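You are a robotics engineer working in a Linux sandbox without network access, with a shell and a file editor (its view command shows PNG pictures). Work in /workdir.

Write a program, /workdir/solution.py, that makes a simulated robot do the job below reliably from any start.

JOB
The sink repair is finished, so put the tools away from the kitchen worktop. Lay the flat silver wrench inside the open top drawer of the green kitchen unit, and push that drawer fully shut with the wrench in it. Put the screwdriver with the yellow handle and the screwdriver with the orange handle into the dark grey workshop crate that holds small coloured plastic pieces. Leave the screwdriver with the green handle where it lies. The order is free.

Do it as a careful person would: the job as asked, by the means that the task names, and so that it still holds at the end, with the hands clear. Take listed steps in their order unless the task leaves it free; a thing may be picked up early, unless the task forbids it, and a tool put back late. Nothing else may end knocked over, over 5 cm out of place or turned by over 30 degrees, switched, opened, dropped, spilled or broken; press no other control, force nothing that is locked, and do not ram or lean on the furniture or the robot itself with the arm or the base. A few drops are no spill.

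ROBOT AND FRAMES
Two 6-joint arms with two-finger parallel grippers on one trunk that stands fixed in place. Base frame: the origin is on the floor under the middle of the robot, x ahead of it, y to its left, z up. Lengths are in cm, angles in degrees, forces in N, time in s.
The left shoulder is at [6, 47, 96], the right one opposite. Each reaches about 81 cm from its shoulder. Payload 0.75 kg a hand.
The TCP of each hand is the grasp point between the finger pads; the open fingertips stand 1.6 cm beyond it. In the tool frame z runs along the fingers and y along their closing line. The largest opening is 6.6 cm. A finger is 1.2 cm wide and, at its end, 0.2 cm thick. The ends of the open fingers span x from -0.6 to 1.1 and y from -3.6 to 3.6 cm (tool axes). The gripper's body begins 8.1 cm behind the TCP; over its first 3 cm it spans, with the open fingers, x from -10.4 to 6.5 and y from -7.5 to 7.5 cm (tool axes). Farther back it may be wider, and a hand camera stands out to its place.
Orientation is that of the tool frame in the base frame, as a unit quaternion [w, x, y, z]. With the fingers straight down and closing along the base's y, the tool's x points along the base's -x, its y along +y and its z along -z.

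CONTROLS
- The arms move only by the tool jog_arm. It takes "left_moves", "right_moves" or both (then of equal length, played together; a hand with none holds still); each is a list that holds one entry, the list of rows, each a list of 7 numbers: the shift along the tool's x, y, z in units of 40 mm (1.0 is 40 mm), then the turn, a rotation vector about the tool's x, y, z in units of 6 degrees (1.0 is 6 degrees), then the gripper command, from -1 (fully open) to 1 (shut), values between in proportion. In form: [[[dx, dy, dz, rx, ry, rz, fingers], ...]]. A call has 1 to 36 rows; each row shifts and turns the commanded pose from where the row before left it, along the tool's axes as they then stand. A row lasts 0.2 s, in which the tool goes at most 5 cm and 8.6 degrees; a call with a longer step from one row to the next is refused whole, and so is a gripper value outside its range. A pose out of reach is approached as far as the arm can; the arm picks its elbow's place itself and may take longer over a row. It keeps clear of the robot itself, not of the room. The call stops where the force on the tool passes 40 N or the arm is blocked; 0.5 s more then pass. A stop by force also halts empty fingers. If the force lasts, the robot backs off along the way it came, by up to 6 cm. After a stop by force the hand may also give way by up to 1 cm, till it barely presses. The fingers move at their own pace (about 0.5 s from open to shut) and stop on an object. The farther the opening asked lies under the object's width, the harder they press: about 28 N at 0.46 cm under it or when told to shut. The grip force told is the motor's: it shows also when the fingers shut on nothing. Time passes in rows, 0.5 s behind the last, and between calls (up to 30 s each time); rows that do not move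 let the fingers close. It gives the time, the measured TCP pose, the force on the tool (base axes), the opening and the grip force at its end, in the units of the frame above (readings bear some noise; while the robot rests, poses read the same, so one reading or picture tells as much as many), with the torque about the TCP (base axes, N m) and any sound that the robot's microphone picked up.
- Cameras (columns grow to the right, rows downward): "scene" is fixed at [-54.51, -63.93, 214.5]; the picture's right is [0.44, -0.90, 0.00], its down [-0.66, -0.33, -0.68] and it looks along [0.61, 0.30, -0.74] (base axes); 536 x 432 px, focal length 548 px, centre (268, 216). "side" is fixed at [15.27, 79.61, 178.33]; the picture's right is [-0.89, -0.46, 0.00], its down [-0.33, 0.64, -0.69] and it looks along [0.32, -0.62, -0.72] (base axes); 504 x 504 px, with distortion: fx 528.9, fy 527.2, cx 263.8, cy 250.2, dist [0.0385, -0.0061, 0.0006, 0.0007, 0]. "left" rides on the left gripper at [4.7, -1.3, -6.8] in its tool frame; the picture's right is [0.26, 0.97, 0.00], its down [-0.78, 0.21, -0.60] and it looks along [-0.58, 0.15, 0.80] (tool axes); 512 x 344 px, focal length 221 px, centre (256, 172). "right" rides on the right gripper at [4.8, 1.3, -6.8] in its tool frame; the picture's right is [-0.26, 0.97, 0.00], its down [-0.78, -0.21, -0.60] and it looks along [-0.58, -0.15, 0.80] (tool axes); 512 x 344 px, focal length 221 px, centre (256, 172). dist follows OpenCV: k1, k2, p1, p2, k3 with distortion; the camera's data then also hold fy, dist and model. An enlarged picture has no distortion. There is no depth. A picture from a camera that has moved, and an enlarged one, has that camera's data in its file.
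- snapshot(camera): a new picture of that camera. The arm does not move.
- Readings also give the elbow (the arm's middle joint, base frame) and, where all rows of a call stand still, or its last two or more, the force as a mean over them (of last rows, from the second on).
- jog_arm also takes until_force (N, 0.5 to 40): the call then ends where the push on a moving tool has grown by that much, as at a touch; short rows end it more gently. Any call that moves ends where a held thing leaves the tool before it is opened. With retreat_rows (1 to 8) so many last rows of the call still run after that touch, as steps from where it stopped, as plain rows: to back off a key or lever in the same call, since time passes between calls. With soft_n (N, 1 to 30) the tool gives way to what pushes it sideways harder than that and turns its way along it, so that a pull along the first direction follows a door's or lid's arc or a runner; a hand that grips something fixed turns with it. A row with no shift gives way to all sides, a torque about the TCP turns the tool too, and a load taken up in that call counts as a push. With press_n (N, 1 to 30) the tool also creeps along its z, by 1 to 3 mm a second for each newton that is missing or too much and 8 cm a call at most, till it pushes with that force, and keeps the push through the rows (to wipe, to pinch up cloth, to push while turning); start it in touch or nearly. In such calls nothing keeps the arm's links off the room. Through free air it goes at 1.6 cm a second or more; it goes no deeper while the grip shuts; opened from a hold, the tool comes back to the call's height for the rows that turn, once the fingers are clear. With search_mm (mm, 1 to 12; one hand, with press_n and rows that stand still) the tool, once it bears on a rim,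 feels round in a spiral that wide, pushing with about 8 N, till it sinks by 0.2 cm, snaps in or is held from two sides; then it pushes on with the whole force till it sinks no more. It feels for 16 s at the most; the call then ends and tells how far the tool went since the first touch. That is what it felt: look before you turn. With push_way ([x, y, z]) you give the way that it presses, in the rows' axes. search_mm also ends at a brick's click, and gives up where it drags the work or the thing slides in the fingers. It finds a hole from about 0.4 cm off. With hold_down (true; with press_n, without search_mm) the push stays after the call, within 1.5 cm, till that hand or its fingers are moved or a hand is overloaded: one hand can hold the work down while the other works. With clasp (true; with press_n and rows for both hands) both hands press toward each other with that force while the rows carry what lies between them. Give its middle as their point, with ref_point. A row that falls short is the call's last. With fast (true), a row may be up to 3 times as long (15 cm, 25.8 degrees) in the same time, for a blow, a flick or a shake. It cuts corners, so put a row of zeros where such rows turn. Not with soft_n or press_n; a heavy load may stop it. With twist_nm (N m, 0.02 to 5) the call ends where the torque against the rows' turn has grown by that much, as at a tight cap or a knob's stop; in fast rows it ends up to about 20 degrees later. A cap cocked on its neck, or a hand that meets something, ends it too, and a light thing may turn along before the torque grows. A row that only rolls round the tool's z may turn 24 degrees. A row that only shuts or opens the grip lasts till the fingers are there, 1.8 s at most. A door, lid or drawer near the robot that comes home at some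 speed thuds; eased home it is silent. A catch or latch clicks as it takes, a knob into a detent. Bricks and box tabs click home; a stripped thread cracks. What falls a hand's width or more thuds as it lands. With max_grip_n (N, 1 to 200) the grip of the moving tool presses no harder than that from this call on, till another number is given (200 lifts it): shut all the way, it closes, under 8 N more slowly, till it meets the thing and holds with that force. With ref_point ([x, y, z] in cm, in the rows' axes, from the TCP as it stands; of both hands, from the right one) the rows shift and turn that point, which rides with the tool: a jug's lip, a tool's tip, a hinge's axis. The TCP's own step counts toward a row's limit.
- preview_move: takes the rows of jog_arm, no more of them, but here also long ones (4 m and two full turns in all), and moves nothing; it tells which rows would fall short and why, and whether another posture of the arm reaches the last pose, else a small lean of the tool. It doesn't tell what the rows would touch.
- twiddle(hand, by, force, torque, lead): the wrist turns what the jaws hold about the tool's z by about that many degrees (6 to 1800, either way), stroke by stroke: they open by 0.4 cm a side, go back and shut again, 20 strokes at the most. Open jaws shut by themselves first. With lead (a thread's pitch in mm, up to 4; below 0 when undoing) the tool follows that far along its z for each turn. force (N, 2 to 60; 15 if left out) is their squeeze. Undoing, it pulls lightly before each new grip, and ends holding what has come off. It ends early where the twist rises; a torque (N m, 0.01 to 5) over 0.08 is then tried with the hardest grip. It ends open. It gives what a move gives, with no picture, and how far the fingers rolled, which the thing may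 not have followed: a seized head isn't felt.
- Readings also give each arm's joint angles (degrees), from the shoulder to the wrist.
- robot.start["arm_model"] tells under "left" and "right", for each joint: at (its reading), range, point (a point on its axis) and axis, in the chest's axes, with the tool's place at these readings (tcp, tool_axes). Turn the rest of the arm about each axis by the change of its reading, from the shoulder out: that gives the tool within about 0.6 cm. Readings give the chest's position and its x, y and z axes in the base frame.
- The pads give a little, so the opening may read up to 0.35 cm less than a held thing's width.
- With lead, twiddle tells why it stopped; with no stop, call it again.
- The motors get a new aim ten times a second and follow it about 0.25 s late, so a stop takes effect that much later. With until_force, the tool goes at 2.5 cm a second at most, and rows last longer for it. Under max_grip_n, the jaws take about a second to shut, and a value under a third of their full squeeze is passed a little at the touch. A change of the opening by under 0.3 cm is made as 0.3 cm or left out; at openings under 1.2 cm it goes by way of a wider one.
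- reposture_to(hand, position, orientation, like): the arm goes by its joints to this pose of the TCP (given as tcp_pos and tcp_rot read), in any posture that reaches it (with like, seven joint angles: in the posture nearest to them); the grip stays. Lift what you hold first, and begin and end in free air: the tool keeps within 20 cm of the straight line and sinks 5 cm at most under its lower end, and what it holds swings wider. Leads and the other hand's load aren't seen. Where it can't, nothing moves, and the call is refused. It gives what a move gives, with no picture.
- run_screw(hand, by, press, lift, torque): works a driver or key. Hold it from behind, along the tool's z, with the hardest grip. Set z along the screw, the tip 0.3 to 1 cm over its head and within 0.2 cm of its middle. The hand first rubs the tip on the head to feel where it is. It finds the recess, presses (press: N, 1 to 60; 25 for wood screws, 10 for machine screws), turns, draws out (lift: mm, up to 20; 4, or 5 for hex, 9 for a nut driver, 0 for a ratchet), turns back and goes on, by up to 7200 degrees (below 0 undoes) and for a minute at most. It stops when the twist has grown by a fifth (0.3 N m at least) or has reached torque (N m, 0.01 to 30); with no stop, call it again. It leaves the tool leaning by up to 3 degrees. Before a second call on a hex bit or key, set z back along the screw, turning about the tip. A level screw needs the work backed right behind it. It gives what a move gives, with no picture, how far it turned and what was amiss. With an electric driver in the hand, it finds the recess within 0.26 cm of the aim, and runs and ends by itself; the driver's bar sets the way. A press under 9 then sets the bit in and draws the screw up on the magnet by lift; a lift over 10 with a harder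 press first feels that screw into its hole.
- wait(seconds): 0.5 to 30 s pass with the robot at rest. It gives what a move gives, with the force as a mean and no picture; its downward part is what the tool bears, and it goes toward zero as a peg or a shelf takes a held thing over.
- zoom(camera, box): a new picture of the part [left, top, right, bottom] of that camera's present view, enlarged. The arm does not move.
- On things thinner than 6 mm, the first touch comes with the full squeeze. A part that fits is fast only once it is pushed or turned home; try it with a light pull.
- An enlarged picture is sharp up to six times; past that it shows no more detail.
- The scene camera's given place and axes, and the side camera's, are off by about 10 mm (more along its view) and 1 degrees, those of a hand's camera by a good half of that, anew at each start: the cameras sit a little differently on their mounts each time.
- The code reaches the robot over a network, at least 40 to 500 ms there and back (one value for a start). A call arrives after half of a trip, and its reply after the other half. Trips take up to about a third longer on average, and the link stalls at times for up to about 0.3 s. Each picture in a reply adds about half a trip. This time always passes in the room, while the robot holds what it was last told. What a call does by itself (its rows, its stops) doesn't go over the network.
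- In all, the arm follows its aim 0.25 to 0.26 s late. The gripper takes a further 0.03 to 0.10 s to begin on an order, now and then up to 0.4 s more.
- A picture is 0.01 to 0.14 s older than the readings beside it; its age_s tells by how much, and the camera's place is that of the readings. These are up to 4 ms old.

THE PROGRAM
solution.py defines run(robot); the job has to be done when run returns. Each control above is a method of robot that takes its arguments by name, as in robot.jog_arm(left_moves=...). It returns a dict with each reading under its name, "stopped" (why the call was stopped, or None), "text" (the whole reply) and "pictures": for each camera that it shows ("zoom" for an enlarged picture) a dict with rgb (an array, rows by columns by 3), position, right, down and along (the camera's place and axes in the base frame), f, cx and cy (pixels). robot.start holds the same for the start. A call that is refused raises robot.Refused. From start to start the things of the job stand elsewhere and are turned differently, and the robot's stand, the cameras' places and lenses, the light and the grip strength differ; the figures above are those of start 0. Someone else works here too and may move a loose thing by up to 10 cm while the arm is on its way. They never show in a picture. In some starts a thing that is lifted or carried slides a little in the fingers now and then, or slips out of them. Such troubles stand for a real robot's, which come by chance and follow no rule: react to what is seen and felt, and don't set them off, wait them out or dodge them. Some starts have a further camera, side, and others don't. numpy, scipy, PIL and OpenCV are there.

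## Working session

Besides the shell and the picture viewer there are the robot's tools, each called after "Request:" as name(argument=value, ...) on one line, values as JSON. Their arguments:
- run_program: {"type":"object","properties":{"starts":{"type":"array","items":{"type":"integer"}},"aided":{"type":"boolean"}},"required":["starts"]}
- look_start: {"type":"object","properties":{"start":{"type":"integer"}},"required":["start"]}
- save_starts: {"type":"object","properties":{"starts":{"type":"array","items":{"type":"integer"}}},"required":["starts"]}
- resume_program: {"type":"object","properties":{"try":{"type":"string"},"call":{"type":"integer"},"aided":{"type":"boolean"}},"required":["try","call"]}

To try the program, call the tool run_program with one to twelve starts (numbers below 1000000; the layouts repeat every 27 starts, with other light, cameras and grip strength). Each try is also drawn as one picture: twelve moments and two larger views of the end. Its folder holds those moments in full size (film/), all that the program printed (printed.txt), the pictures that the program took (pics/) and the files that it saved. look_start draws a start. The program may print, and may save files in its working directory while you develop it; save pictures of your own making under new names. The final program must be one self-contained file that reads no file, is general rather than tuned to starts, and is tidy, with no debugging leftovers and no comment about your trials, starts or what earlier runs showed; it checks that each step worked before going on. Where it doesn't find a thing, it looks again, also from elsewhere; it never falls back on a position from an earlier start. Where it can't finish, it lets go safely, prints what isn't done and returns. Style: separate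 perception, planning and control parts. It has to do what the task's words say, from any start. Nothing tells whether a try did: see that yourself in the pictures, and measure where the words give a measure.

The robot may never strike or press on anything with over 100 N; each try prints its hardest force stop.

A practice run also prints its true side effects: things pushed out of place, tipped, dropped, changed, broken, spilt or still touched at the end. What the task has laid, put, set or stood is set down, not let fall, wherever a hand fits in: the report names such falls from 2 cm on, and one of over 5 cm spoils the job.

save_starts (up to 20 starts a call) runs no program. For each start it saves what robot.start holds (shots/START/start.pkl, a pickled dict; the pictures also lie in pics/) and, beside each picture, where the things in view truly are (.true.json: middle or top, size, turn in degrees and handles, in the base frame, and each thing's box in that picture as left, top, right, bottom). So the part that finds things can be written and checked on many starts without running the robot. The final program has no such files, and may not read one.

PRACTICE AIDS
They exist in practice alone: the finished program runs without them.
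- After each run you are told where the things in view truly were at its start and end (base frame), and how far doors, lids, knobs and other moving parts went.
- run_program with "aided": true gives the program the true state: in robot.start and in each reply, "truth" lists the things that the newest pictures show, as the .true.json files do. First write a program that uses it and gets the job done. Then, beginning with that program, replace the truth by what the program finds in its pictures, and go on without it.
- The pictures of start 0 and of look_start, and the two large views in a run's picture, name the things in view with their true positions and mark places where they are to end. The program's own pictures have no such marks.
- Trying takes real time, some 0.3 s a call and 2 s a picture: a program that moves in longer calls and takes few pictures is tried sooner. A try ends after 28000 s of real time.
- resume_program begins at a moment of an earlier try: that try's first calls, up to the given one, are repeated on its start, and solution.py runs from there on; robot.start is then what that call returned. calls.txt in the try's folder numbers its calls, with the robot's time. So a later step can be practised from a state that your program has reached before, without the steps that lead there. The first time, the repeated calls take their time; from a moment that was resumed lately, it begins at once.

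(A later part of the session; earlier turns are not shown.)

```bash
cd /workdir && cat dev/src/20_planning.py
```

```text
# ======================================================================================
# Planning
# ======================================================================================

def attitude(heading, pitch, roll=0.0):
    """Tool axes for fingers that lean `pitch` along a heading and are rolled about it.
    The hand camera trails the fingers, and they close across the heading."""
    angles = np.stack(np.broadcast_arrays(heading, roll, np.negative(pitch)), axis=-1)
    return Rotation.from_euler("ZXY", angles, degrees=True).as_matrix() * [-1.0, 1.0, -1.0]


def box_points(xs, ys, zs):
    return np.stack(combinations(xs, ys, zs), axis=-1)


def fingertip_points(opening):
    return box_points([-0.6, 0.6], [-opening / 2 - 0.2, opening / 2 + 0.2], [FINGERTIP])


def finger_points(opening):
    sections = [(-1.0, 1.4, 0.9), (-4.0, 2.2, 1.6), (-6.5, 1.6, 2.0)]
    return np.vstack([fingertip_points(opening)] + [
        box_points([-half, half], [-opening / 2 - thick, opening / 2 + thick], [z])
        for z, half, thick in sections])


GRIPPER_BODY = np.vstack([
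    box_points([-2.4, 2.4], np.linspace(-7.5, 7.5, 7), [-8.1, -11.1]),      # finger rail
    box_points([-3.0, 0.0, 3.0], [-3.0, 3.0], np.arange(-13.0, -24, -2.5)),  # motor and wrist
    box_points([4.2, 6.5], [-2.3, 0.0, 2.3], [-6.5, -8.8]),                 # hand camera
    box_points([-10.4, -8.0, -5.5], [-2.3, 2.3], [-9.5, -12.0, -14.5]),     # bracket opposite
])


def gripper_points(opening):
    return np.vstack([finger_points(opening), GRIPPER_BODY])


class ArmModel:
    """Tells which poses an arm reaches, elbow up and wrist not flipped."""

    def __init__(self, model, chest):
        points = np.array(model["point"]) + chest
        self.shoulder, elbow, wrist = points[1], points[3], points[5]
        self.upper, self.fore = length(elbow - self.shoulder), length(wrist - elbow)
        self.hand = length(np.array(model["tcp"]) + chest - wrist)
        self.limits = np.array(model["range"])
        _, upper_rise, fore_rise = self._links(wrist)
        self.shoulder_zero = model["at"][1] + np.degrees(upper_rise)
        self.elbow_zero = model["at"][3] - np.degrees(upper_rise - fore_rise)
        self.play = np.eye(3)   # turn from the tool axes as read to the true ones

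    def _links(self, wrist):
        offset = wrist - self.shoulder
        span = length(offset)
        rise = np.arcsin(offset[..., 2] / span)
        spread = (self.upper ** 2 - self.fore ** 2) / span
        return (span, rise + np.arccos(np.clip((span + spread) / (2 * self.upper), -1, 1)),
                rise - np.arccos(np.clip((span - spread) / (2 * self.fore), -1, 1)))

    def bearing(self, point):
        return heading_of(point - self.shoulder)

    def reserve(self, pose):
        """How far the arm is from full stretch; negative too where a joint is near its end."""
        axes = pose.rotation @ self.play.T
        closing, fingers = axes[..., 1], axes[..., 2]
        wrist = pose.position - SAG - self.hand * fingers
        span, upper_rise, fore_rise = self._links(wrist)
        outward = heading_vector(self.bearing(wrist))
        forearm = np.cos(fore_rise)[..., None] * outward + np.sin(fore_rise)[..., None] * UP
        level = np.cross(UP, outward)
        hinge = np.cross(forearm, fingers)
        bend = np.degrees(np.arctan2(length(hinge), np.sum(forearm * fingers, axis=-1)))

        def angle(first, second):
            return np.degrees(np.arctan2(length(np.cross(first, second)),
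                                         np.sum(first * second, axis=-1)))

        joint_room = np.min([
            self.limits[1, 1] - (self.shoulder_zero - np.degrees(upper_rise)),
            self.limits[3, 1] - (self.elbow_zero + np.degrees(upper_rise - fore_rise)),
            self.limits[4, 1] - angle(hinge, level),
            self.limits[5, 1] - bend,
            self.limits[6, 1] - angle(hinge, closing),
            bend - 10], axis=0)
        return np.minimum(self.upper + self.fore - span, joint_room - 4)


LEAST_RESERVE = 0.7


def strain(reserve):
    """Cost of working near full stretch, where the arm is least exact."""
    return np.where(reserve < LEAST_RESERVE, np.inf, (np.maximum(4.0 - reserve, 0) / 2) ** 2)


@dataclass
class Room:
    """What the hands must stay clear of."""
    edge: float                 # x of the worktop's front edge
    crate: Thing = None
    drawer: Drawer = None

    def crate_clearance(self, points):
        if self.crate is None:
            return np.full(points.shape[:-1], np.inf)
        beyond = np.abs(self.crate.to_own(points)[..., :2]) - (CRATE_SIZE / 2 - 0.2)
        beside = np.abs(np.minimum(beyond.max(-1), 0) + length(np.maximum(beyond, 0)))
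        return np.hypot(np.maximum(beside - 0.2, 0), np.maximum(points[..., 2] - CRATE_RIM, 0))

    def clearance(self, points):
        x, y, z = np.moveaxis(points, -1, 0)

        def outside(*gaps):
            return np.sqrt(sum(np.maximum(gap, 0) ** 2 for gap in gaps))

        gaps = [outside(self.edge - x, z - WORKTOP),
                outside(self.edge + 36 - x),    # tap, bottle, jug and wall
                outside(x - STAND_FRONT, np.abs(y) - STAND_SIDE, z - STAND_TOP),
                self.crate_clearance(points)]
        if self.drawer is not None:
            gaps.append(outside(self.drawer.front - x, z - DRAWER_TOP,
                                np.abs(y - self.drawer.middle) - DRAWER_WIDTH / 2))
        return np.min(gaps, axis=0)


def sample_way(*poses):
    """Closely spaced poses along straight ways through the given ones."""
    legs = []
    for start, goal in zip(poses, poses[1:]):
        far, turn = start.distance(goal)
        legs.append(start.towards(goal, np.linspace(0, 1, 2 + int(max(far / 2, turn / 8)))))
    return Pose(np.vstack([leg.position for leg in legs]), np.vstack([leg.rotation for leg in legs]))


def plan_route(arm, room, start, goal, outline, loaded=False):
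    """Waypoints that take the hand (with the given outline) clear of the room to the goal.
    A load is kept over the worktop as far as can be."""
    ends = sample_way(start, start, goal, goal)[[0, -1]]
    wanted_gap = min(3.5, room.clearance(ends.carry(outline)).min() - 0.1)
    wanted_reserve = min(LEAST_RESERVE, arm.reserve(ends).min() - 0.1)

    def cost(vias):
        way = sample_way(start, *vias, goal)
        if arm.reserve(way).min() < wanted_reserve:
            return np.inf
        gap = room.clearance(way.carry(outline)).min()
        if gap < min(wanted_gap, 1.5):
            return np.inf
        steps = length(np.diff(way.position, axis=0))
        overhang = np.clip(room.edge + 2 - way.position[1:, 0], 0, 3) if loaded else 0
        return np.sum(steps * (1 + overhang)) + 30 * max(wanted_gap - gap, 0) + 2 * len(vias)

    def via(along, turned, rise, back):
        place = start.position + along * (goal.position - start.position)
        place[2] = max(start.position[2], goal.position[2]) + rise
        return Pose(place - back * heading_vector(arm.bearing(place)),
                    start.towards(goal, [turned]).rotation[0])

    if cost([]) <= start.distance(goal)[0] + 2:
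        return [goal]
    routes = [[]] + [[via(*choice)] for choice in zip(*combinations(
        [0, 0.25, 0.5, 0.75, 1], [0, 0.5, 1], [0, 4, 9], [-4, 0, 4, 9]))]
    for rise, back, pitch in zip(*combinations([0, 5, 12], [0, 6, 14], [20, 40])):
        first, last, middle = via(0, 0, rise, back), via(1, 1, rise, back), via(0.5, 0, rise, back)
        neutral = Pose(middle.position, attitude(arm.bearing(middle.position), pitch))
        routes += [[neutral], [first, last], [first, neutral, last]]
    costs = [cost(vias) for vias in routes]
    if not np.isfinite(min(costs)):
        raise OutOfReach("no clear way for the hand")
    return routes[int(np.argmin(costs))] + [goal]


def plan_rest(arm, pitch):
    """A pose high before the arm's shoulder, clear of everything."""
    rotation = attitude(0, pitch)
    wrist = arm.shoulder + [22.0, 0.0, 40.0]
    return Pose(wrist + arm.hand * rotation[:, 2], rotation)


def plan_look(arm, room, target, distance, swing=0.0):
    """A pose from which the hand camera sees the target from above, between the fingertips."""
    pitch, turn, farther = combinations(np.arange(-20, 51, 2.5), [0, -12, 12, -25, 25], [0, 4, 8])
    rotation = attitude(arm.bearing(target) + swing + turn, pitch)
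    camera, sight = np.array([4.7, 0.0, -6.8]), unit(np.array([-0.42, 0.0, 1.0]))
    poses = Pose(target - rotation @ camera - (rotation @ sight) * (distance + farther)[:, None],
                 rotation)
    clear = room.clearance(poses.carry(gripper_points(FULL_OPENING))).min(-1) > 4
    cost = ((pitch + 20) / 25) ** 2 + (turn / 15) ** 2 + farther / 4 + strain(arm.reserve(poses) - 1)
    cost[~clear] = np.inf
    if not np.isfinite(cost.min()):
        raise OutOfReach("no place to look from")
    return poses[np.argmin(cost)]


@dataclass
class Grasp:
    pose: Pose          # fingertips on the worktop, astride the thing
    hover: Pose         # just above that
    pitch: float        # lean of the fingers along the thing
    skew: float         # how far the closing fingers have to turn the thing
    axis: np.ndarray    # the held thing's heading, in tool axes
    middle: np.ndarray  # its middle, in tool axes
    cost: float


def choose_grasp(arm, room, thing, width, candidates, cost):
    """The cheapest of the candidates (flip, skew, pitch, roll, offset along the thing)
    that the arm reaches and that leave the gripper clear of the crate."""
    flip, skew, pitch, roll, offset = candidates
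    rotation = attitude(thing.heading + flip + skew, pitch, roll)
    fingers = rotation[..., 2]
    above = WORKTOP - (fingertip_points(width) @ rotation[:, 2].T).min(0) - thing.middle[2]
    depth = above / -fingers[:, 2]
    held = thing.middle + offset[:, None] * heading_vector(thing.heading)
    poses = Pose(held - depth[:, None] * fingers, rotation)
    hovers = poses.shifted(4.0 * UP - 1.3 * heading_vector(thing.heading + flip + skew))
    cost = cost + strain(np.minimum(arm.reserve(poses), arm.reserve(hovers) + 0.5))
    for index in np.argsort(cost)[:3000]:
        if not np.isfinite(cost[index]):
            break
        pose, hover = poses[index], hovers[index]
        outline = gripper_points(FULL_OPENING)
        if min(room.crate_clearance(place.carry(outline)).min() for place in (pose, hover)) < 1.8:
            continue
        lean = np.radians(pitch[index])
        axis = np.array([-np.cos(lean), 0.0, np.sin(lean)]) * np.cos(np.radians(flip[index]))
        return Grasp(pose, hover, pitch[index], skew[index], axis,
                     depth[index] * UP - offset[index] * axis, cost[index])
    return None


def plan_wrench_grasp(arm, room, wrench):
    """The thin wrench needs both fingertips down, so the hand hardly rolls."""
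    candidates = flip, skew, pitch, roll, offset = combinations(
        [0, 180], np.arange(-60, 61, 5), np.arange(0, 44, 3), [-6, -3, 0, 3, 6], [-2, -1, 0, 1, 2])
    turn = wrap(wrench.heading + flip + skew - arm.bearing(wrench.middle))
    on_worktop = wrench.middle[0] + offset * heading_vector(wrench.heading)[0] > room.edge + 1.5
    cost = ((skew / 8) ** 2 + (roll / 3) ** 2 + (pitch / 25) ** 2 + (offset / 1.2) ** 2
            + (turn / 90) ** 2 + np.where((np.abs(turn) < 125) & on_worktop, 0, np.inf))
    return choose_grasp(arm, room, wrench, WRENCH_WIDTH, candidates, cost)


def plan_screwdriver_grasp(arm, room, screwdriver):
    """Fingers on the handle and over the worktop, leaning as the reach into the crate asks."""
    candidates = flip, skew, pitch, roll, offset = combinations(
        [0, 180], np.arange(-20, 21, 4), np.arange(0, 43, 3), np.arange(-18, 19, 3),
        np.arange(-2, 3.1, 0.5))
    turn = wrap(screwdriver.heading + flip + skew - arm.bearing(screwdriver.middle))
    tips = (screwdriver.middle[0] + offset * heading_vector(screwdriver.heading)[0]
            + np.tan(np.radians(pitch)) * heading_vector(screwdriver.heading + flip)[:, 0])
    cost = ((skew / 9) ** 2 + (roll / 8) ** 2 + ((pitch - 30) / 12) ** 2 + (offset / 2) ** 2
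            + np.maximum(room.edge + 2.5 - tips, 0) ** 2
            + np.where((np.abs(turn) < 125) & (tips > room.edge + 1.2), 0, np.inf))
    return choose_grasp(arm, room, screwdriver, 2 * HANDLE_RADIUS, candidates, cost)


def rod_points(grasp, stations, radius):
    """Outline of a held rod in tool axes; stations count from its middle along its heading."""
    across = np.array([0.0, 1.0, 0.0])
    ring = np.array([across, -across, np.cross(grasp.axis, across), np.cross(across, grasp.axis)])
    axis = grasp.middle + np.outer(stations, grasp.axis)
    return (axis[:, None] + radius * ring).reshape(-1, 3)


def held_wrench_points(grasp):
    return rod_points(grasp, np.linspace(-0.5, 0.5, 9) * WRENCH_LENGTH, WRENCH_THICKNESS / 2)


def held_screwdriver_points(grasp):
    shaft = -HANDLE_LENGTH / 2 - COLLAR_LENGTH - np.linspace(0, SHAFT_LENGTH, 5)
    return np.vstack([rod_points(grasp, np.linspace(-0.5, 0.5, 5) * HANDLE_LENGTH, HANDLE_RADIUS),
                      rod_points(grasp, shaft, 0.3)])


def resting_poses(grasp, middle, rotation, outline, surface):
    """Hand poses with the held thing's middle over `middle` and the lowest point on a surface."""
    position = middle - rotation @ grasp.middle
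    position[..., 2] = surface - (rotation[..., 2, :] @ outline.T).min(-1)
    return Pose(position, rotation)


def plan_relay(giver, taker, room, grasp):
    """Where the one hand should lay its screwdriver on the front strip for the other to take."""
    flip = 0 if grasp.axis[0] < 0 else 180
    outline = np.vstack([held_screwdriver_points(grasp), fingertip_points(2 * HANDLE_RADIUS)])
    between = (giver.shoulder[1] + taker.shoulder[1]) / 2
    options = []
    for y, inset, heading in zip(*combinations(between + np.arange(-2, 13, 2.0), [2.5, 3.5],
                                               [-25, -15, -5, 5])):
        laid = Thing(np.array([room.edge + inset, y, WORKTOP + HANDLE_RADIUS]), heading)
        roll = np.arange(-35, 36, 5.0)
        rotation = attitude(heading + flip + 0 * roll, grasp.pitch, roll)
        poses = resting_poses(grasp, laid.middle, rotation, outline, WORKTOP)
        cost = strain(giver.reserve(poses.shifted(2 * UP))) + (roll / 20) ** 2 + (3.5 - inset)
        cost[room.crate_clearance(poses.carry(gripper_points(4.0))).min(-1) < 3] = np.inf
        if np.isfinite(cost.min()):
            next_grasp = plan_screwdriver_grasp(taker, room, laid)
            if next_grasp is not None:
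                options.append((cost.min() + next_grasp.cost, poses[np.argmin(cost)]))
    if not options:
        raise OutOfReach("there is no place that both hands reach")
    return min(options, key=lambda option: option[0])[1]


def plan_crate_entry(arm, room, rest, outline):
    """A pose over the rim from which the hand goes straight to `rest` without touching a wall."""
    outward = heading_vector(arm.bearing(rest.position))
    best_cost, best = np.inf, None
    for back, lean in zip(*combinations([0, 3, 6, 9], [0, 6, 12, 18, 24])):
        tilt = Rotation.from_rotvec(np.cross(outward, UP) * lean, degrees=True).as_matrix()
        top = Pose(rest.position - back * outward, tilt @ rest.rotation)
        top = top.shifted((CRATE_RIM + 3.0 - top.carry(outline)[:, 2].min()) * UP)
        way = sample_way(top, rest.shifted(2.5 * UP), rest)
        gap = room.crate_clearance(way.carry(outline)).min()
        cost = (strain(arm.reserve(way).min()) + (lean / 15) ** 2 + (back / 8) ** 2
                + (np.inf if gap < 1.2 else 2 * max(2.5 - gap, 0) ** 2))
        if cost < best_cost:
            best_cost, best = cost, top
    return best_cost, best


def plan_crate_placement(arm, room, grasp, clutter):
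    """Where in the crate to lay the held screwdriver: a lane as free of pieces as can be had.
    Gives the cost, the entry pose and the resting pose."""
    crate, grip = room.crate, 2 * HANDLE_RADIUS
    flip = 0 if grasp.axis[0] < 0 else 180
    half = CRATE_SIZE / 2 - 4
    along, across, turn = combinations(np.arange(-half[0], half[0] + 0.1),
                                       np.arange(-half[1], half[1] + 0.1), np.arange(-100, 101, 10))
    middle = crate.to_world(np.stack([along, across, 0 * along], axis=-1))
    heading = arm.bearing(middle) + turn + flip

    def footprint(stations, sides):
        axis = heading_vector(heading)[:, None, None]
        return (middle[:, None, None] + np.array(stations)[:, None, None] * axis
                + np.array(sides)[:, None] * np.cross(UP, axis))

    blade = -HANDLE_LENGTH / 2 - COLLAR_LENGTH - SHAFT_LENGTH
    ends = np.abs(crate.to_own(footprint([blade, HANDLE_LENGTH / 2], [0.0]))[..., :2])
    fits = (ends < CRATE_SIZE / 2 - 2).all((1, 2, 3))
    near = length((middle - arm.shoulder)[:, :2]) < arm.upper + arm.fore + arm.hand - 4
    middle, heading = middle[fits & near], heading[fits & near]
    if not len(middle):
        return np.inf, None, None
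    held_at = -grasp.middle @ grasp.axis
    crowding = (8 * clutter.at(footprint(np.linspace(-6.5, 4.5, 9), [-0.8, 0.8])).mean((1, 2))
                + 4 * clutter.at(footprint([held_at - 0.5, held_at + 1.5], [-1.8, 1.8])).mean((1, 2))
                + 2 * clutter.at(footprint(np.linspace(blade, -7, 5), [0.0])).mean((1, 2)))

    spot, roll, raised = combinations(np.arange(len(middle)), np.arange(-32, 33, 8), [0, 6, 12])
    rotation = attitude(heading[spot] - flip, grasp.pitch - raised, roll)
    low_parts = np.vstack([held_screwdriver_points(grasp), fingertip_points(grip + 1)])
    poses = resting_poses(grasp, middle[spot], rotation, low_parts, CRATE_FLOOR)
    cost = (3 * crowding[spot] + (roll / 25) ** 2 + (raised / 8) ** 2
            + strain(arm.reserve(poses.shifted(2.5 * UP))))
    outline = np.vstack([held_screwdriver_points(grasp), gripper_points(grip + 1)])
    order = np.argsort(cost)[:min(np.isfinite(cost).sum(), 24000)]
    for chunk in np.array_split(order, len(order) // 2000 + 1):
        gap = room.crate_clearance(poses[chunk].carry(outline)).min(-1)
        headroom = poses[chunk].carry(GRIPPER_BODY)[..., 2].min(-1) - CRATE_FLOOR - PIECE_HEIGHT
        cost[chunk] += np.where((gap < 1.5) | (headroom < 0.4), np.inf,
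                                np.maximum(3 - gap, 0) ** 2 + 2 * np.maximum(1.5 - headroom, 0) ** 2)
    best = np.inf, None, None
    for index in order[np.argsort(cost[order])][:150]:
        if cost[index] >= best[0]:
            break
        entry_cost, entry = plan_crate_entry(arm, room, poses[index], outline)
        if cost[index] + entry_cost < best[0]:
            best = cost[index] + entry_cost, entry, poses[index]
    return best


def plan_drawer_placement(arm, room, grasp):
    """Poses over the worktop behind the drawer, over the drawer and on its floor,
    with the wrench lying across the drawer."""
    drawer = room.drawer
    heading, aside = combinations([-90, 90, -75, 75], np.arange(-8, 9, 4.0))
    middle = np.stack([np.full(len(aside), (drawer.front + PANEL + 1 + room.edge) / 2),
                       drawer.middle + aside, 0 * aside], axis=-1)
    outline = np.vstack([held_wrench_points(grasp), fingertip_points(WRENCH_WIDTH)])
    rests = resting_poses(grasp, middle, attitude(heading, grasp.pitch), outline, DRAWER_FLOOR)
    tops = rests.shifted((WORKTOP + 5 - DRAWER_FLOOR) * UP)
    behind = tops.shifted((room.edge + 3 - middle[0, 0]) * AHEAD)
    cost = (strain(np.min([arm.reserve(poses) for poses in (rests, tops, behind)], axis=0))
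            + ((aside - 4) / 8) ** 2 + (90 - np.abs(heading)) / 10
            + (wrap(heading - arm.bearing(middle)) / 90) ** 2)
    best = np.argmin(cost)
    if not np.isfinite(cost[best]):
        raise OutOfReach("the drawer is out of reach")
    return behind[best], tops[best], rests[best]


def sample_push(before, home):
    return before.towards(home, [0.5, 1.0])


def plan_drawer_push(arm, room):
    """Poses above and before the drawer's front, and where the push should end. The shut
    fingertips bear beside the pull and end lying flat enough to pass under the worktop."""
    drawer = room.drawer

    def pushing(x, y, heading, pitch):
        rotation = attitude(heading, pitch)
        return Pose(np.array([x, y, PULL_HEIGHT - 1]) - rotation @ (FINGERTIP * UP), rotation)

    best_cost, best = np.inf, None
    for side, heading, pitch in zip(*combinations([-1, 1], [15, 0, -15], [40, 52, 65])):
        y = drawer.middle + side * (PULL_LENGTH / 2 + 5)
        before = pushing(drawer.front - 4.0, y, heading, pitch)
        above = before.shifted((DRAWER_TOP + 8 - PULL_HEIGHT) * UP)
        home = pushing(room.edge + RECESS, y, heading, 65)
        reserve = arm.reserve(sample_way(above, before, home.shifted(AHEAD))).min()
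        stand_gap = Room(np.inf).clearance(sample_way(above, before).carry(gripper_points(0.0))).min()
        cost = (strain(reserve - 2) + abs(heading) / 15 + (65 - pitch) / 20
                + (np.inf if stand_gap < 4 else max(8 - stand_gap, 0)))
        if cost < best_cost:
            best_cost, best = cost, (above, before, home)
    if best is None:
        raise OutOfReach("the drawer's front is out of reach")
    return best
```

```bash
cd /workdir && cat dev/src/30_control.py dev/src/40_job.py
```

```text
# ======================================================================================
# Control
# ======================================================================================

class Link:
    """The robot, with its latest readings and the sounds that it has heard."""

    def __init__(self, robot):
        self.robot = robot
        self.readings = robot.start
        self.clicks = 0

    def jog(self, side, rows, **options):
        try:
            self.readings = self.robot.jog_arm(**{f"{side}_moves": [rows]}, **options)
        except self.robot.Refused as refusal:
            raise Setback(f"a move was refused ({refusal})") from refusal
        self.clicks += any("click" in str(value) for name, value in self.readings.items()
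                           if name != "text")
        LOG.jog(side, rows, options, self.readings)  #DEV
        return self.readings["stopped"]

    def picture(self, camera, box=None):
        if box is None:
            return LOG.pic(self.robot.snapshot(camera=camera), self.readings)["pictures"][camera]  #DEV
            return self.robot.snapshot(camera=camera)["pictures"][camera]
        return LOG.pic(self.robot.zoom(camera=camera, box=box), self.readings)["pictures"]["zoom"]  #DEV
        return self.robot.zoom(camera=camera, box=box)["pictures"]["zoom"]


class Hand:
    """Moves one hand to true poses, making up for the play and friction of its joints."""

    SHIFT_UNIT, TURN_UNIT, MOST_ROWS = 4.0, 6.0, 36

    def __init__(self, link, side):
        self.link, self.side = link, side
        start = link.readings
        self.arm = ArmModel(start["arm_model"][side], np.array(start["chest position"]))
        self.fingers = -1.0
        self.held_width = None

    @property
    def read_pose(self):
        w, x, y, z = self.link.readings[f"{self.side}_tcp_rot"]
        return Pose(np.array(self.link.readings[f"{self.side}_tcp_pos"]),
                    Rotation.from_quat([x, y, z, w]).as_matrix())

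    @property
    def pose(self):
        read = self.read_pose
        return Pose(read.position + SAG, read.rotation @ self.arm.play)

    @property
    def opening(self):
        return self.link.readings[f"{self.side}_width"]

    @property
    def is_open(self):
        return self.opening > FULL_OPENING - 0.1

    def _jog(self, steps, **options):
        rows = [[*map(float, step), self.fingers] for step in steps]
        stopped = self.link.jog(self.side, rows, **options)
        if self.held_width is not None and self.opening < 0.4 * self.held_width:
            self.held_width = None
            raise Dropped("it slipped out of the fingers")
        return stopped

    def _glide(self, goal, pace):
        """One call along the straight way to the goal; tells why it stopped, if it did."""
        start, goal = self.read_pose, Pose(goal.position - SAG, goal.rotation @ self.arm.play.T)
        far, turn = start.distance(goal)
        count = int(np.ceil(max(far / pace, turn / min(7.0, 3 * pace), 1)))
        way = start.towards(goal, np.arange(min(count, self.MOST_ROWS) + 1) / count)
        before = np.swapaxes(way.rotation[:-1], 1, 2)
        shifts = (before @ np.diff(way.position, axis=0)[..., None])[..., 0]
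        turns = Rotation.from_matrix(before @ way.rotation[1:]).as_rotvec(degrees=True)
        return self._jog(np.hstack([shifts / self.SHIFT_UNIT, turns / self.TURN_UNIT]))

    def move(self, goal, pace=3.0, within=1.0):
        """Go straight to the goal, at `pace` cm a row, and close in till it is near enough."""
        stops = 0
        for _ in range(6):
            stops += self._glide(goal, pace) is not None
            far, turn = self.pose.distance(goal)
            if far < within and turn < 3.0:
                return
            if stops > 1:
                raise Setback("the hand met something on its way")
            if far < 3:
                pace = min(pace, 1.0)
        if far > within + 1.5 or turn > 8.0:
            raise Setback("the hand did not get to its place")

    def rise(self, height):
        """Straight up by that much, giving up reach where the arm would be stretched."""
        goal = self.pose.shifted(height * UP)
        inward = -heading_vector(self.arm.bearing(goal.position))
        for _ in range(12):
            if self.arm.reserve(goal) < LEAST_RESERVE:
                goal = goal.shifted(0.5 * inward)
        self.move(goal, pace=1.0, within=0.8)

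    def set_opening(self, opening, **options):
        self.fingers = float(np.clip(1 - 2 * opening / FULL_OPENING, -1, 1))
        self._jog(np.zeros((1, 6)), **options)

    def press(self, way, force, most, rows=3):
        """Creep along `way` till the hand bears on something; tells whether it does
        within `most` cm."""
        start = self.pose.position
        still = 0
        for _ in range(int(5 + 3 * most)):
            before = self.pose
            if self._jog(np.zeros((rows, 6)), press_n=force,
                         push_way=[float(part) for part in before.rotation.T @ way]):
                return True
            still = still + 1 if (self.pose.position - before.position) @ way < 0.06 else 0
            if still == 2:
                return True
            if (self.pose.position - start) @ way > most:
                break
        return False

    def grip(self, narrowest, widest):
        """Shut the fingers; tells whether they hold something of the right width."""
        self.set_opening(0.0)
        self._jog(np.zeros((2, 6)))
        if narrowest < self.opening < widest:
            self.held_width = self.opening
        return self.held_width is not None

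    def release(self, gap):
        """Open the fingers by `gap`."""
        self.held_width = None
        self.set_opening(self.opening + gap)
        self._jog(np.zeros((2, 6)))


# ======================================================================================
# The job
# ======================================================================================

@dataclass
class Tool:
    """How to find, grip and carry one of the tools."""
    name: str
    find: object        # (view, zone) -> Thing or None
    plan_grasp: object  # (arm, room, thing) -> Grasp or None
    outline: object     # grasp -> its points in tool axes
    widths: tuple       # least and greatest opening of a good grip
    approach: float     # opening with which the fingers come down
    period: float       # 180 if its two ends need not be told apart


def screwdriver(colour):
    return Tool(f"{colour} screwdriver", partial(find_screwdriver, colour=colour),
                plan_screwdriver_grasp, held_screwdriver_points, (1.7, 2.7), 5.2, 360)


WRENCH = Tool("wrench", find_wrench, plan_wrench_grasp, held_wrench_points, (0.8, 1.9), 4.0, 180)


class Job:
    """The right hand serves the drawer and the left one the crate."""

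    def __init__(self, robot):
        self.link = Link(robot)
        self.left, self.right = Hand(self.link, "left"), Hand(self.link, "right")
        self.cameras = {hand: HandCamera(robot.start["pictures"][hand.side])
                        for hand in (self.left, self.right)}
        self.room = None
        self.clutter = None
        self.way_back = {}  # for a loaded hand: its load's outline and the grasp that took it

    # ---- looking

    def overview(self):
        return fixed_view(self.link.picture("scene"))

    def glance(self, hand):
        """The view from where the hand is."""
        view, hand.arm.play = self.cameras[hand].view(self.link.picture(hand.side), hand.read_pose,
                                                      hand.arm.play, hand.is_open)
        LOG.view(view, hand)  #DEV
        return view

    def look(self, hand, target, distance=31.0, swing=0.0):
        self.open(hand)
        self.travel(hand, plan_look(hand.arm, self.room, target, distance, swing))
        return self.glance(hand)

    def worktop(self, hand):
        """The part of the worktop that this hand might reach."""
        y = hand.arm.shoulder[1]
        return Zone(np.array([self.room.edge - 4, y - 68]), np.array([self.room.edge + 33, y + 68]), WORKTOP)

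    def search(self, hand, name, find, guess, spots, distance):
        """Look at the guess, then at each spot, till `find` tells of something."""
        for swing in (0, 30, -30):
            for target in ([] if guess is None else [guess]) + (spots if swing == 0 else []):
                try:
                    found = find(self.look(hand, target, distance, swing))
                except OutOfReach:
                    continue
                if found is not None:
                    return found
        raise Setback(f"the {name} is not to be seen")

    def locate(self, hand, tool, guess=None):
        """Where the tool lies, as the hand's camera sees it from near by."""
        LOG.tag = 'locate ' + tool.name  #DEV
        zone = self.worktop(hand)
        if guess is None:
            guess = tool.find(self.overview(), zone)
        spots = [np.array([self.room.edge + 10, hand.arm.shoulder[1] * (1 - share), WORKTOP])
                 for share in (0.3, 0.7, 1.1, -0.1)]
        thing = self.search(hand, tool.name, lambda view: tool.find(view, zone),
                            guess and guess.middle, spots, 31.0)
        if guess is None or length(thing.middle - guess.middle) > 6:
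            thing = tool.find(self.look(hand, thing.middle), zone) or thing
        return thing

    def survey(self):
        """Find the worktop's edge and the crate, and let each camera see its fingers
        against the wall."""
        LOG.tag = 'survey'  #DEV
        view = self.overview()
        edge = find_edge(view)
        self.room = Room(edge, find_crate(view, edge))
        for hand in (self.left, self.right):
            self.travel(hand, plan_rest(hand.arm, 58))
            self.glance(hand)
        self.park(self.left)

    def survey_drawer(self):
        LOG.tag = 'drawer'  #DEV
        hand, room = self.right, self.room
        spots = [np.array([room.edge - 22, hand.arm.shoulder[1] + aside, DRAWER_TOP])
                 for aside in (-25, -45, -5)]
        guess = room.drawer and np.array([room.drawer.front + 5, room.drawer.middle, DRAWER_TOP])
        room.drawer = self.search(hand, "open drawer", lambda view: find_drawer(view, room.edge),
                                  guess, spots, 45.0)

    def survey_crate(self):
        LOG.tag = 'crate'  #DEV
        hand, room = self.left, self.room

        def find(view):
            crate = find_crate(view, room.edge)
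            return crate and (crate, Clutter(view, crate))

        spots = [np.array([room.edge + 18, hand.arm.shoulder[1] + aside, WORKTOP])
                 for aside in (0, -20, 20)]
        room.crate, self.clutter = self.search(hand, "crate", find, room.crate and room.crate.middle,
                                               spots, 42.0)

    # ---- moving

    def open(self, hand):
        if not hand.is_open:
            hand.set_opening(FULL_OPENING)

    def travel(self, hand, goal, within=1.0):
        outline = gripper_points(hand.opening)
        loaded = hand.held_width is not None
        if loaded:
            outline = np.vstack([outline, self.way_back[hand][0]])
        route = plan_route(hand.arm, self.room, hand.pose, goal, outline, loaded)
        for pose in route[:-1]:
            hand.move(pose, pace=2.0 if loaded else 3.0, within=1.5)
        hand.move(goal, pace=2.0 if loaded else 3.0, within=within)

    def park(self, hand):
        rest = plan_rest(hand.arm, 15)
        if hand.pose.distance(rest)[0] > 4:
            self.travel(hand, rest, within=2.0)

    def approach(self, hand, tool, thing):
        """Bring the open hand over the thing and see that it still lies there."""
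        for _ in range(5):
            grasp = tool.plan_grasp(hand.arm, self.room, thing)
            if grasp is None:
                raise OutOfReach(f"the {tool.name} is out of reach")
            LOG('grasp', tool.name, thing, 'pitch', grasp.pitch, 'skew', grasp.skew, 'cost', grasp.cost, grasp.pose.position)  #DEV
            self.travel(hand, grasp.hover, within=0.7)
            LOG.tag = 'hover ' + tool.name  #DEV
            seen = tool.find(self.glance(hand), Zone.around(thing.middle, 3.0, WORKTOP, thing.heading))
            LOG('hover saw', seen)  #DEV
            if seen is not None and abs(wrap(seen.heading - thing.heading, tool.period)) < 12:
                grasp = tool.plan_grasp(hand.arm, self.room, seen) or grasp
                if hand.pose.distance(grasp.hover)[1] > 15:
                    self.travel(hand, grasp.hover, within=0.7)
                return grasp
            hand.rise(3.0)
            thing = self.locate(hand, tool, thing)
        raise Setback(f"the {tool.name} is not where it was seen")

    def pick(self, hand, tool, thing):
        """Grip the tool and lift it; a crosswise one is first turned by pinching it."""
        for _ in range(4):
            grasp = self.approach(hand, tool, thing)
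            turning = abs(grasp.skew) > 22
            hand.set_opening(tool.approach + abs(grasp.skew) / 20)
            hand.move(grasp.pose.shifted(2.6 * UP), pace=1.0, within=0.5)
            hand.move(grasp.pose.shifted(0.9 * UP), pace=0.6, within=0.5)
            hand.press(-UP, 3, most=1.8)
            LOG('touch', hand.pose.position - grasp.pose.position)  #DEV
            if hand.pose.position[2] - grasp.pose.position[2] > 1.0:
                raise Setback("the fingers came down on something")
            LOG.tag = 'touch ' + tool.name; seen = tool.find(self.glance(hand), Zone.around(thing.middle, 3.0, WORKTOP, thing.heading)); LOG('touch saw', seen, seen and (seen.middle - hand.pose.position) @ hand.pose.rotation, seen and heading_vector(seen.heading) @ hand.pose.rotation)  #DEV
            if not turning:
                break
            hand.set_opening(tool.widths[1] + 0.3)
            hand.set_opening(tool.approach)
            hand.rise(4.0)
            thing = self.locate(hand, tool, thing)
        if not hand.grip(*tool.widths):
            raise Setback(f"the fingers missed the {tool.name}")
        self.way_back[hand] = tool.outline(grasp), grasp
        hand.rise(2.0)
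        return grasp

    def lay(self, hand, rest, slack):
        """Lower the load till it rests, at `rest` or up to `slack` cm higher, and let go."""
        hand.move(rest.shifted((slack + 0.6) * UP), pace=1.0, within=0.6)
        if not hand.press(-UP, 3, most=slack + 2.5):
            raise Setback("there is nothing under the load")
        LOG('laid', hand.pose.position - rest.position)  #DEV
        hand.release(1.2)
        hand.rise(3.0)

    def recover(self, hand):
        """Get the hand free and empty after a setback; a load goes back where it lay."""
        try:
            if hand.held_width is not None:
                grasp = self.way_back[hand][1]
                self.travel(hand, grasp.pose.shifted(3 * UP))
                self.lay(hand, grasp.pose, 0.5)
            elif self.room.clearance(hand.pose.carry(gripper_points(hand.opening))).min() < 3:
                hand.set_opening(min(hand.opening + 1.5, FULL_OPENING))
                hand.rise(4.0)
        except Setback as setback:
            print(f"While clearing the {hand.side} hand: {setback}.")

    # ---- the steps

    def stow_wrench(self):
        hand = self.right
        self.survey_drawer()
        grasp = self.pick(hand, WRENCH, self.locate(hand, WRENCH))
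        hand.rise(2.5)
        beside, top, rest = plan_drawer_placement(hand.arm, self.room, grasp)
        self.travel(hand, beside)
        hand.move(top, pace=2.0)
        hand.move(rest.shifted(3 * UP), pace=1.5)
        self.lay(hand, rest, 0.6)
        hand.move(top, pace=2.0, within=2.0)
        LOG.tag = 'check wrench'  #DEV
        spot = rest.carry(grasp.middle[None])[0]
        if find_wrench(self.look(hand, spot, 32.0), Zone.around(spot, 8.0, DRAWER_FLOOR)) is None:
            raise Setback("the wrench is not to be seen in the drawer")

    def shut_drawer(self):
        hand = self.right
        self.survey_drawer()
        above, before, home = plan_drawer_push(hand.arm, self.room)
        hand.set_opening(0.0)
        self.travel(hand, above)
        hand.move(before, pace=2.0)
        clicks = self.link.clicks
        for pose in sample_push(before, home.shifted(-2.5 * AHEAD)):
            hand.move(pose, pace=0.7, within=2.0)
        for force in (7, 14, 22, 30):
            hand.press(AHEAD, force, most=5.0)
            gap = home.position[0] - hand.pose.position[0]
            LOG('pushed', force, gap, self.link.clicks - clicks)  #DEV
            if gap < 1.2 and self.link.clicks > clicks:
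                break
        hand.move(hand.pose.shifted(-14 * AHEAD), pace=2.0, within=2.0)
        hand.move(hand.pose.shifted(16 * UP), within=2.0)
        LOG.tag = 'shut'; self.look(hand, np.array([self.room.edge - 8, self.room.drawer.middle, DRAWER_TOP]), 40.0)  #DEV
        self.room.drawer = None

    def relay(self, tool, thing):
        """The right hand shifts the screwdriver along the worktop into the left one's reach."""
        hand = self.right
        grasp = self.pick(hand, tool, self.locate(hand, tool, thing))
        rest = plan_relay(hand.arm, self.left.arm, self.room, grasp)
        LOG('relay', rest.position)  #DEV
        hand.move(rest.shifted(2.0 * UP), pace=1.0)
        self.lay(hand, rest, 0.3)
        self.park(hand)

    def stow_screwdriver(self, tool):
        hand = self.left
        self.park(self.right)
        self.survey_crate()
        thing = self.locate(hand, tool)
        grasp = tool.plan_grasp(hand.arm, self.room, thing)
        if grasp is None or grasp.cost > 5:
            self.park(hand)
            self.relay(tool, thing)
            thing = self.locate(hand, tool)
        grasp = self.pick(hand, tool, thing)
        cost, entry, rest = plan_crate_placement(hand.arm, self.room, grasp, self.clutter)
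        LOG('crate placement', cost, rest and rest.position)  #DEV
        if rest is None:
            raise Setback("there is no place for it in the crate")
        self.travel(hand, entry)
        LOG.tag = 'entry'; self.overview(); self.glance(hand)  #DEV
        self.lay(hand, rest, PIECE_HEIGHT)
        hand.move(entry, pace=2.0, within=2.0)

    def attempt(self, aim, step, tries=2):
        for _ in range(tries):
            try:
                LOG('=====', aim)  #DEV
                step()
                return True
            except Setback as setback:
                print(f"While trying to {aim}: {setback}.")
                LOG('SETBACK', setback)  #DEV
                for hand in (self.left, self.right):
                    self.recover(hand)
        print(f"Not done: {aim}.")
        return False


def run(robot):
    try: _run(robot)  #DEV
    finally: LOG.save()  #DEV
def _run(robot):  #DEV
    LOG.truth = robot.start.get('truth'); LOG.pic(robot.start, robot.start)  #DEV
    job = Job(robot)
    job.survey()
    if job.attempt("lay the wrench in the drawer", job.stow_wrench):
        job.attempt("shut the drawer", job.shut_drawer)
    for colour in ("orange", "yellow"):
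        job.attempt(f"put the {colour} screwdriver into the crate",
                    partial(job.stow_screwdriver, screwdriver(colour)))
    LOG.tag = 'end'; job.survey_crate()  #DEV
    job.park(job.left)
```

```bash
cd /workdir && cat dev/pv.py dev/truth.py dev/lg.py dev/t_sd.py dev/t_sd2.py dev/t_plan2.py; ls runs
```

```text
# python3 dev/pv.py RUN idx... : montage of logged pictures with truth drawn through the estimated view
import sys,glob,pickle,numpy as np,cv2
sys.path.insert(0,'/workdir/dev'); import lib as S
def load(run):
    run,_,st=str(run).partition('/'); d=glob.glob(f'/workdir/runs/{int(run):03d}_start{st or "*"}')[0]
    return pickle.load(open(d+'/pics.pkl','rb'))
def things(t): return t['things'] if isinstance(t,dict) else (t or [])
def view(P,V,i):
    tag,pics,truth,rd=P[i]; cam=list(pics)[0]; v=S.View.of(pics[cam])
    if i in V:
        pos,ax,h=V[i]; v=S.replace(v,position=pos,axes=ax,hidden=np.unpackbits(h)[:v.hidden.size].reshape(v.hidden.shape).astype(bool))
    return v
def draw(v,truth,im=None):
    im=v.rgb.copy() if im is None else im
    def line(a,b,c):
        p=np.linspace(a,b,20); p=p[(p-v.position)@v.axes[:,2]>1]
        if len(p)>1: cv2.polylines(im,[np.int32(np.clip(v.pixels(p),-9999,9999))],False,c,1)
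    for t in things(truth):
        if 'centre' not in t: continue
        c=np.array(t['centre'])
        if t['name']=='screwdriver': a=S.heading_vector(0. if abs(t['yaw']-82)<1 else t['yaw']-90.); line(c,c+9*a,(0,0,255)); line(c-9*a,c,(0,255,255))
        if 'wrench' in t['name']: a=S.heading_vector(t['yaw']-90.); line(c-10.5*a,c+10.5*a,(255,0,255))
        if 'crate' in t['name']:
            T=S.Thing(c,t['yaw']); q=T.to_world(np.array([[20,15,6],[-20,15,6],[-20,-15,6],[20,-15,6.]]))
            for k in range(4): line(q[k],q[k-1],(0,255,0))
    return im
def montage(ims,C,out='/workdir/dev/g.png'):
    h=max(i.shape[0] for i in ims); w=max(i.shape[1] for i in ims); R=(len(ims)+C-1)//C
    M=np.zeros((R*h,C*w,3),np.uint8)
    for i,im in enumerate(ims): M[i//C*h:i//C*h+im.shape[0],i%C*w:i%C*w+im.shape[1]]=im
    cv2.imwrite(out,M[...,::-1])
if __name__=='__main__':
    ims=[]
    for a in sys.argv[1:]:
        run,idx=a.split(':'); P,V=load(run)
        for i in map(int,idx.split(',')):
            v=view(P,V,i); im=draw(v,P[i][2]); e=v.hidden^cv2.erode(np.uint8(v.hidden),np.ones((3,3))).astype(bool); im[e]=(255,0,0)
            cv2.putText(im,f'{run}:{i} {P[i][0]}',(3,14),0,0.45,(0,255,255),1); ims.append(im)
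    montage(ims,min(3,len(ims)))
import json,glob,pickle,numpy as np
def things(n):
    th={}
    for f in glob.glob(f'/workdir/shots/{n}/pics/*.true.json'):
        for t in json.load(open(f))['things']:
            th[(t['name'],tuple(t.get('centre',t.get('top'))))]=t
    return list(th.values())
def parse(S,th):
    o={}
    sd=sorted([t for t in th if t['name']=='screwdriver'],key=lambda t:t['centre'][1])
    for k,t in zip(('yellow','orange'),sd):
        h=0.; o[k]=S.Thing(np.array(t['centre'])+4.5*S.heading_vector(h),h)
    for t in th:
        if 'wrench' in t['name']: o['wrench']=S.Thing(np.array(t['centre']),S.wrap(t['yaw']+90.,180))
        if 'crate' in t['name']: o['crate']=S.Thing(np.array(t['centre']),S.wrap(t['yaw'],180))
        if t['name']=='top kitchen unit drawer':
            o['drawer']=S.Drawer(t['handles'][0][0]+3.6,t['centre'][1]); o['edge']=t['handles'][0][0]+t['now']-0.7
    o['pieces']=np.array([t['centre'] for t in th if t['name']=='failed print'])
    return o
# python3 dev/lg.py RUN START [before] : non-jog lines, plus jog lines before setbacks and with sounds
import sys,glob,re
d=glob.glob(f'/workdir/runs/{int(sys.argv[1]):03d}_start{sys.argv[2]}')[0]; B=int(sys.argv[3]) if len(sys.argv)>3 else 4
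L=open(d+'/log.txt').read().splitlines(); keep=set()
for i,l in enumerate(L):
    if not l.startswith(('    jog','  view')): keep.add(i)
    if 'SETBACK' in l or 'thud' in l or 'stopped' in l: keep|=set(range(max(i-B,0),i+1))
for i in sorted(keep):
    l=L[i].replace('Thing(middle=array(','').replace('heading=','h').replace('score=','s').replace('np.float64','').replace(' screwdriver','')
    l=re.sub(r'(\d+\.\d\d)\d+',r'\1',l); l=re.sub(r'\s+',' ',l); print(i,l[:170])
import sys,pickle,time,numpy as np,cv2
sys.path.insert(0,'/workdir/dev'); import truth, lib as S, pv
np.set_printoptions(precision=2,suppress=True)
D=pickle.load(open('dev/scene.pkl','rb')); t0=time.time()
for n in range(0,40):
    st=pickle.load(open(f'shots/{n}/start.pkl','rb')); v=S.replace(S.View.of(st['pictures']['scene']),axes=D[n][0]); o=truth.parse(S,D[n][1])
    z=S.Zone(np.array([o['edge']-4,-115]),np.array([o['edge']+33,115]),91.); out=str(n)
    for c in('orange','yellow'):
        t=S.find_screwdriver(v,z,c); out+='   '+('None' if t is None else '%5.1f %5.1f %4.0f s%.2f'%(*(t.middle-o[c].middle)[:2],t.heading,t.score))
    print(out,end='\n' if n%2 else '  |  ')
print(time.time()-t0)
P,V=pv.load(7)
for i in V:
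    v=pv.view(P,V,i); z=S.Zone(np.array([51,-115]),np.array([88,115]),91.)
    if i<22: print(i,P[i][0],[(t.middle[:2],round(t.heading,1),round(t.score,2)) if t else None for t in (S.find_screwdriver(v,z,c) for c in('orange','yellow'))])
import sys,pickle,time,glob,numpy as np,cv2
sys.path.insert(0,'/workdir/dev'); import truth, lib as S, pv
np.set_printoptions(precision=2,suppress=True)
def outline(v,t,im):
    a=np.linspace(0,2*np.pi,24)
    for s0,s1,r in((-4.5,4.5,1.08),(-6.6,-4.5,.85)):
        P=np.array([[s,r*np.cos(x),r*np.sin(x)] for s in (s0,s1) for x in a]); P=t.to_world(P); P=P[(P-v.position)@v.axes[:,2]>.5]
        if len(P)>3: cv2.polylines(im,[cv2.convexHull(np.int32(np.round(v.pixels(P))))],True,(0,0,255),1)
ims=[]
for run in sys.argv[2:]:
    P,V=pv.load(run); st=int(run.split('/')[1]); o=truth.parse(S,truth.things(st%27))
    for c in('orange','yellow'):
        done=set(); out=f'{run} {c[0]}'
        for i in V:
            k=P[i][0].split()[0]
            if c in P[i][0] and k not in done:
                v=pv.view(P,V,i); t=S.find_screwdriver(v,S.Zone.around(o[c].middle,4,91.,None if k=='locate' else 0.),c)
                if t is None: out+=f' | {k} None'; continue
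                done.add(k); out+=' | %s %5.2f %5.2f %4.1f s%.2f'%(k[0],*(t.middle-o[c].middle)[:2],t.heading,t.score)
                im=v.rgb.copy(); outline(v,t,im); cv2.putText(im,f'{run}:{i}',(3,14),0,0.45,(0,255,255),1); ims.append(im)
        print(out)
pv.montage(ims[int(sys.argv[1]):][:9],3)
import sys,time,pickle,numpy as np
sys.path.insert(0,'/workdir/dev'); import truth, lib as S
np.set_printoptions(precision=1,suppress=True)
def desc(g):
    return 'None' if g is None else 'c%.1f p%d sk%d roll%d x%.1f'%(g.cost,g.pitch,g.skew,np.degrees(np.arcsin(g.pose.rotation[2,1])),g.pose.position[0]-room.edge)
for n in (0,1,2,4,7,12,15,23):
    st=pickle.load(open(f'shots/{n}/start.pkl','rb')); o=truth.parse(S,truth.things(n))
    L,R=[S.ArmModel(st['arm_model'][k],np.array(st['chest position'])) for k in('left','right')]
    room=S.Room(o['edge'],o['crate'],o['drawer'])
    g=S.plan_screwdriver_grasp(R,room,o['yellow']); p=S.plan_relay(R,L,room,g)
    T=S.Thing(p.carry(g.middle[None])[0],S.heading_of(p.rotation@g.axis))
    print(n,'O',desc(S.plan_screwdriver_grasp(L,room,o['orange'])),'| YL',desc(S.plan_screwdriver_grasp(L,room,o['yellow'])),'| YR',desc(g),'| relay',T.middle[:2]-[room.edge,0],round(T.heading),round(np.degrees(np.arcsin(p.rotation[2,1]))),desc(S.plan_screwdriver_grasp(L,room,T)))
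003_start0
004_start13
005_start21
006_start1
006_start28
007_start0
008_start1
008_start2
008_start21
008_start23
008_start4
008_start7
```

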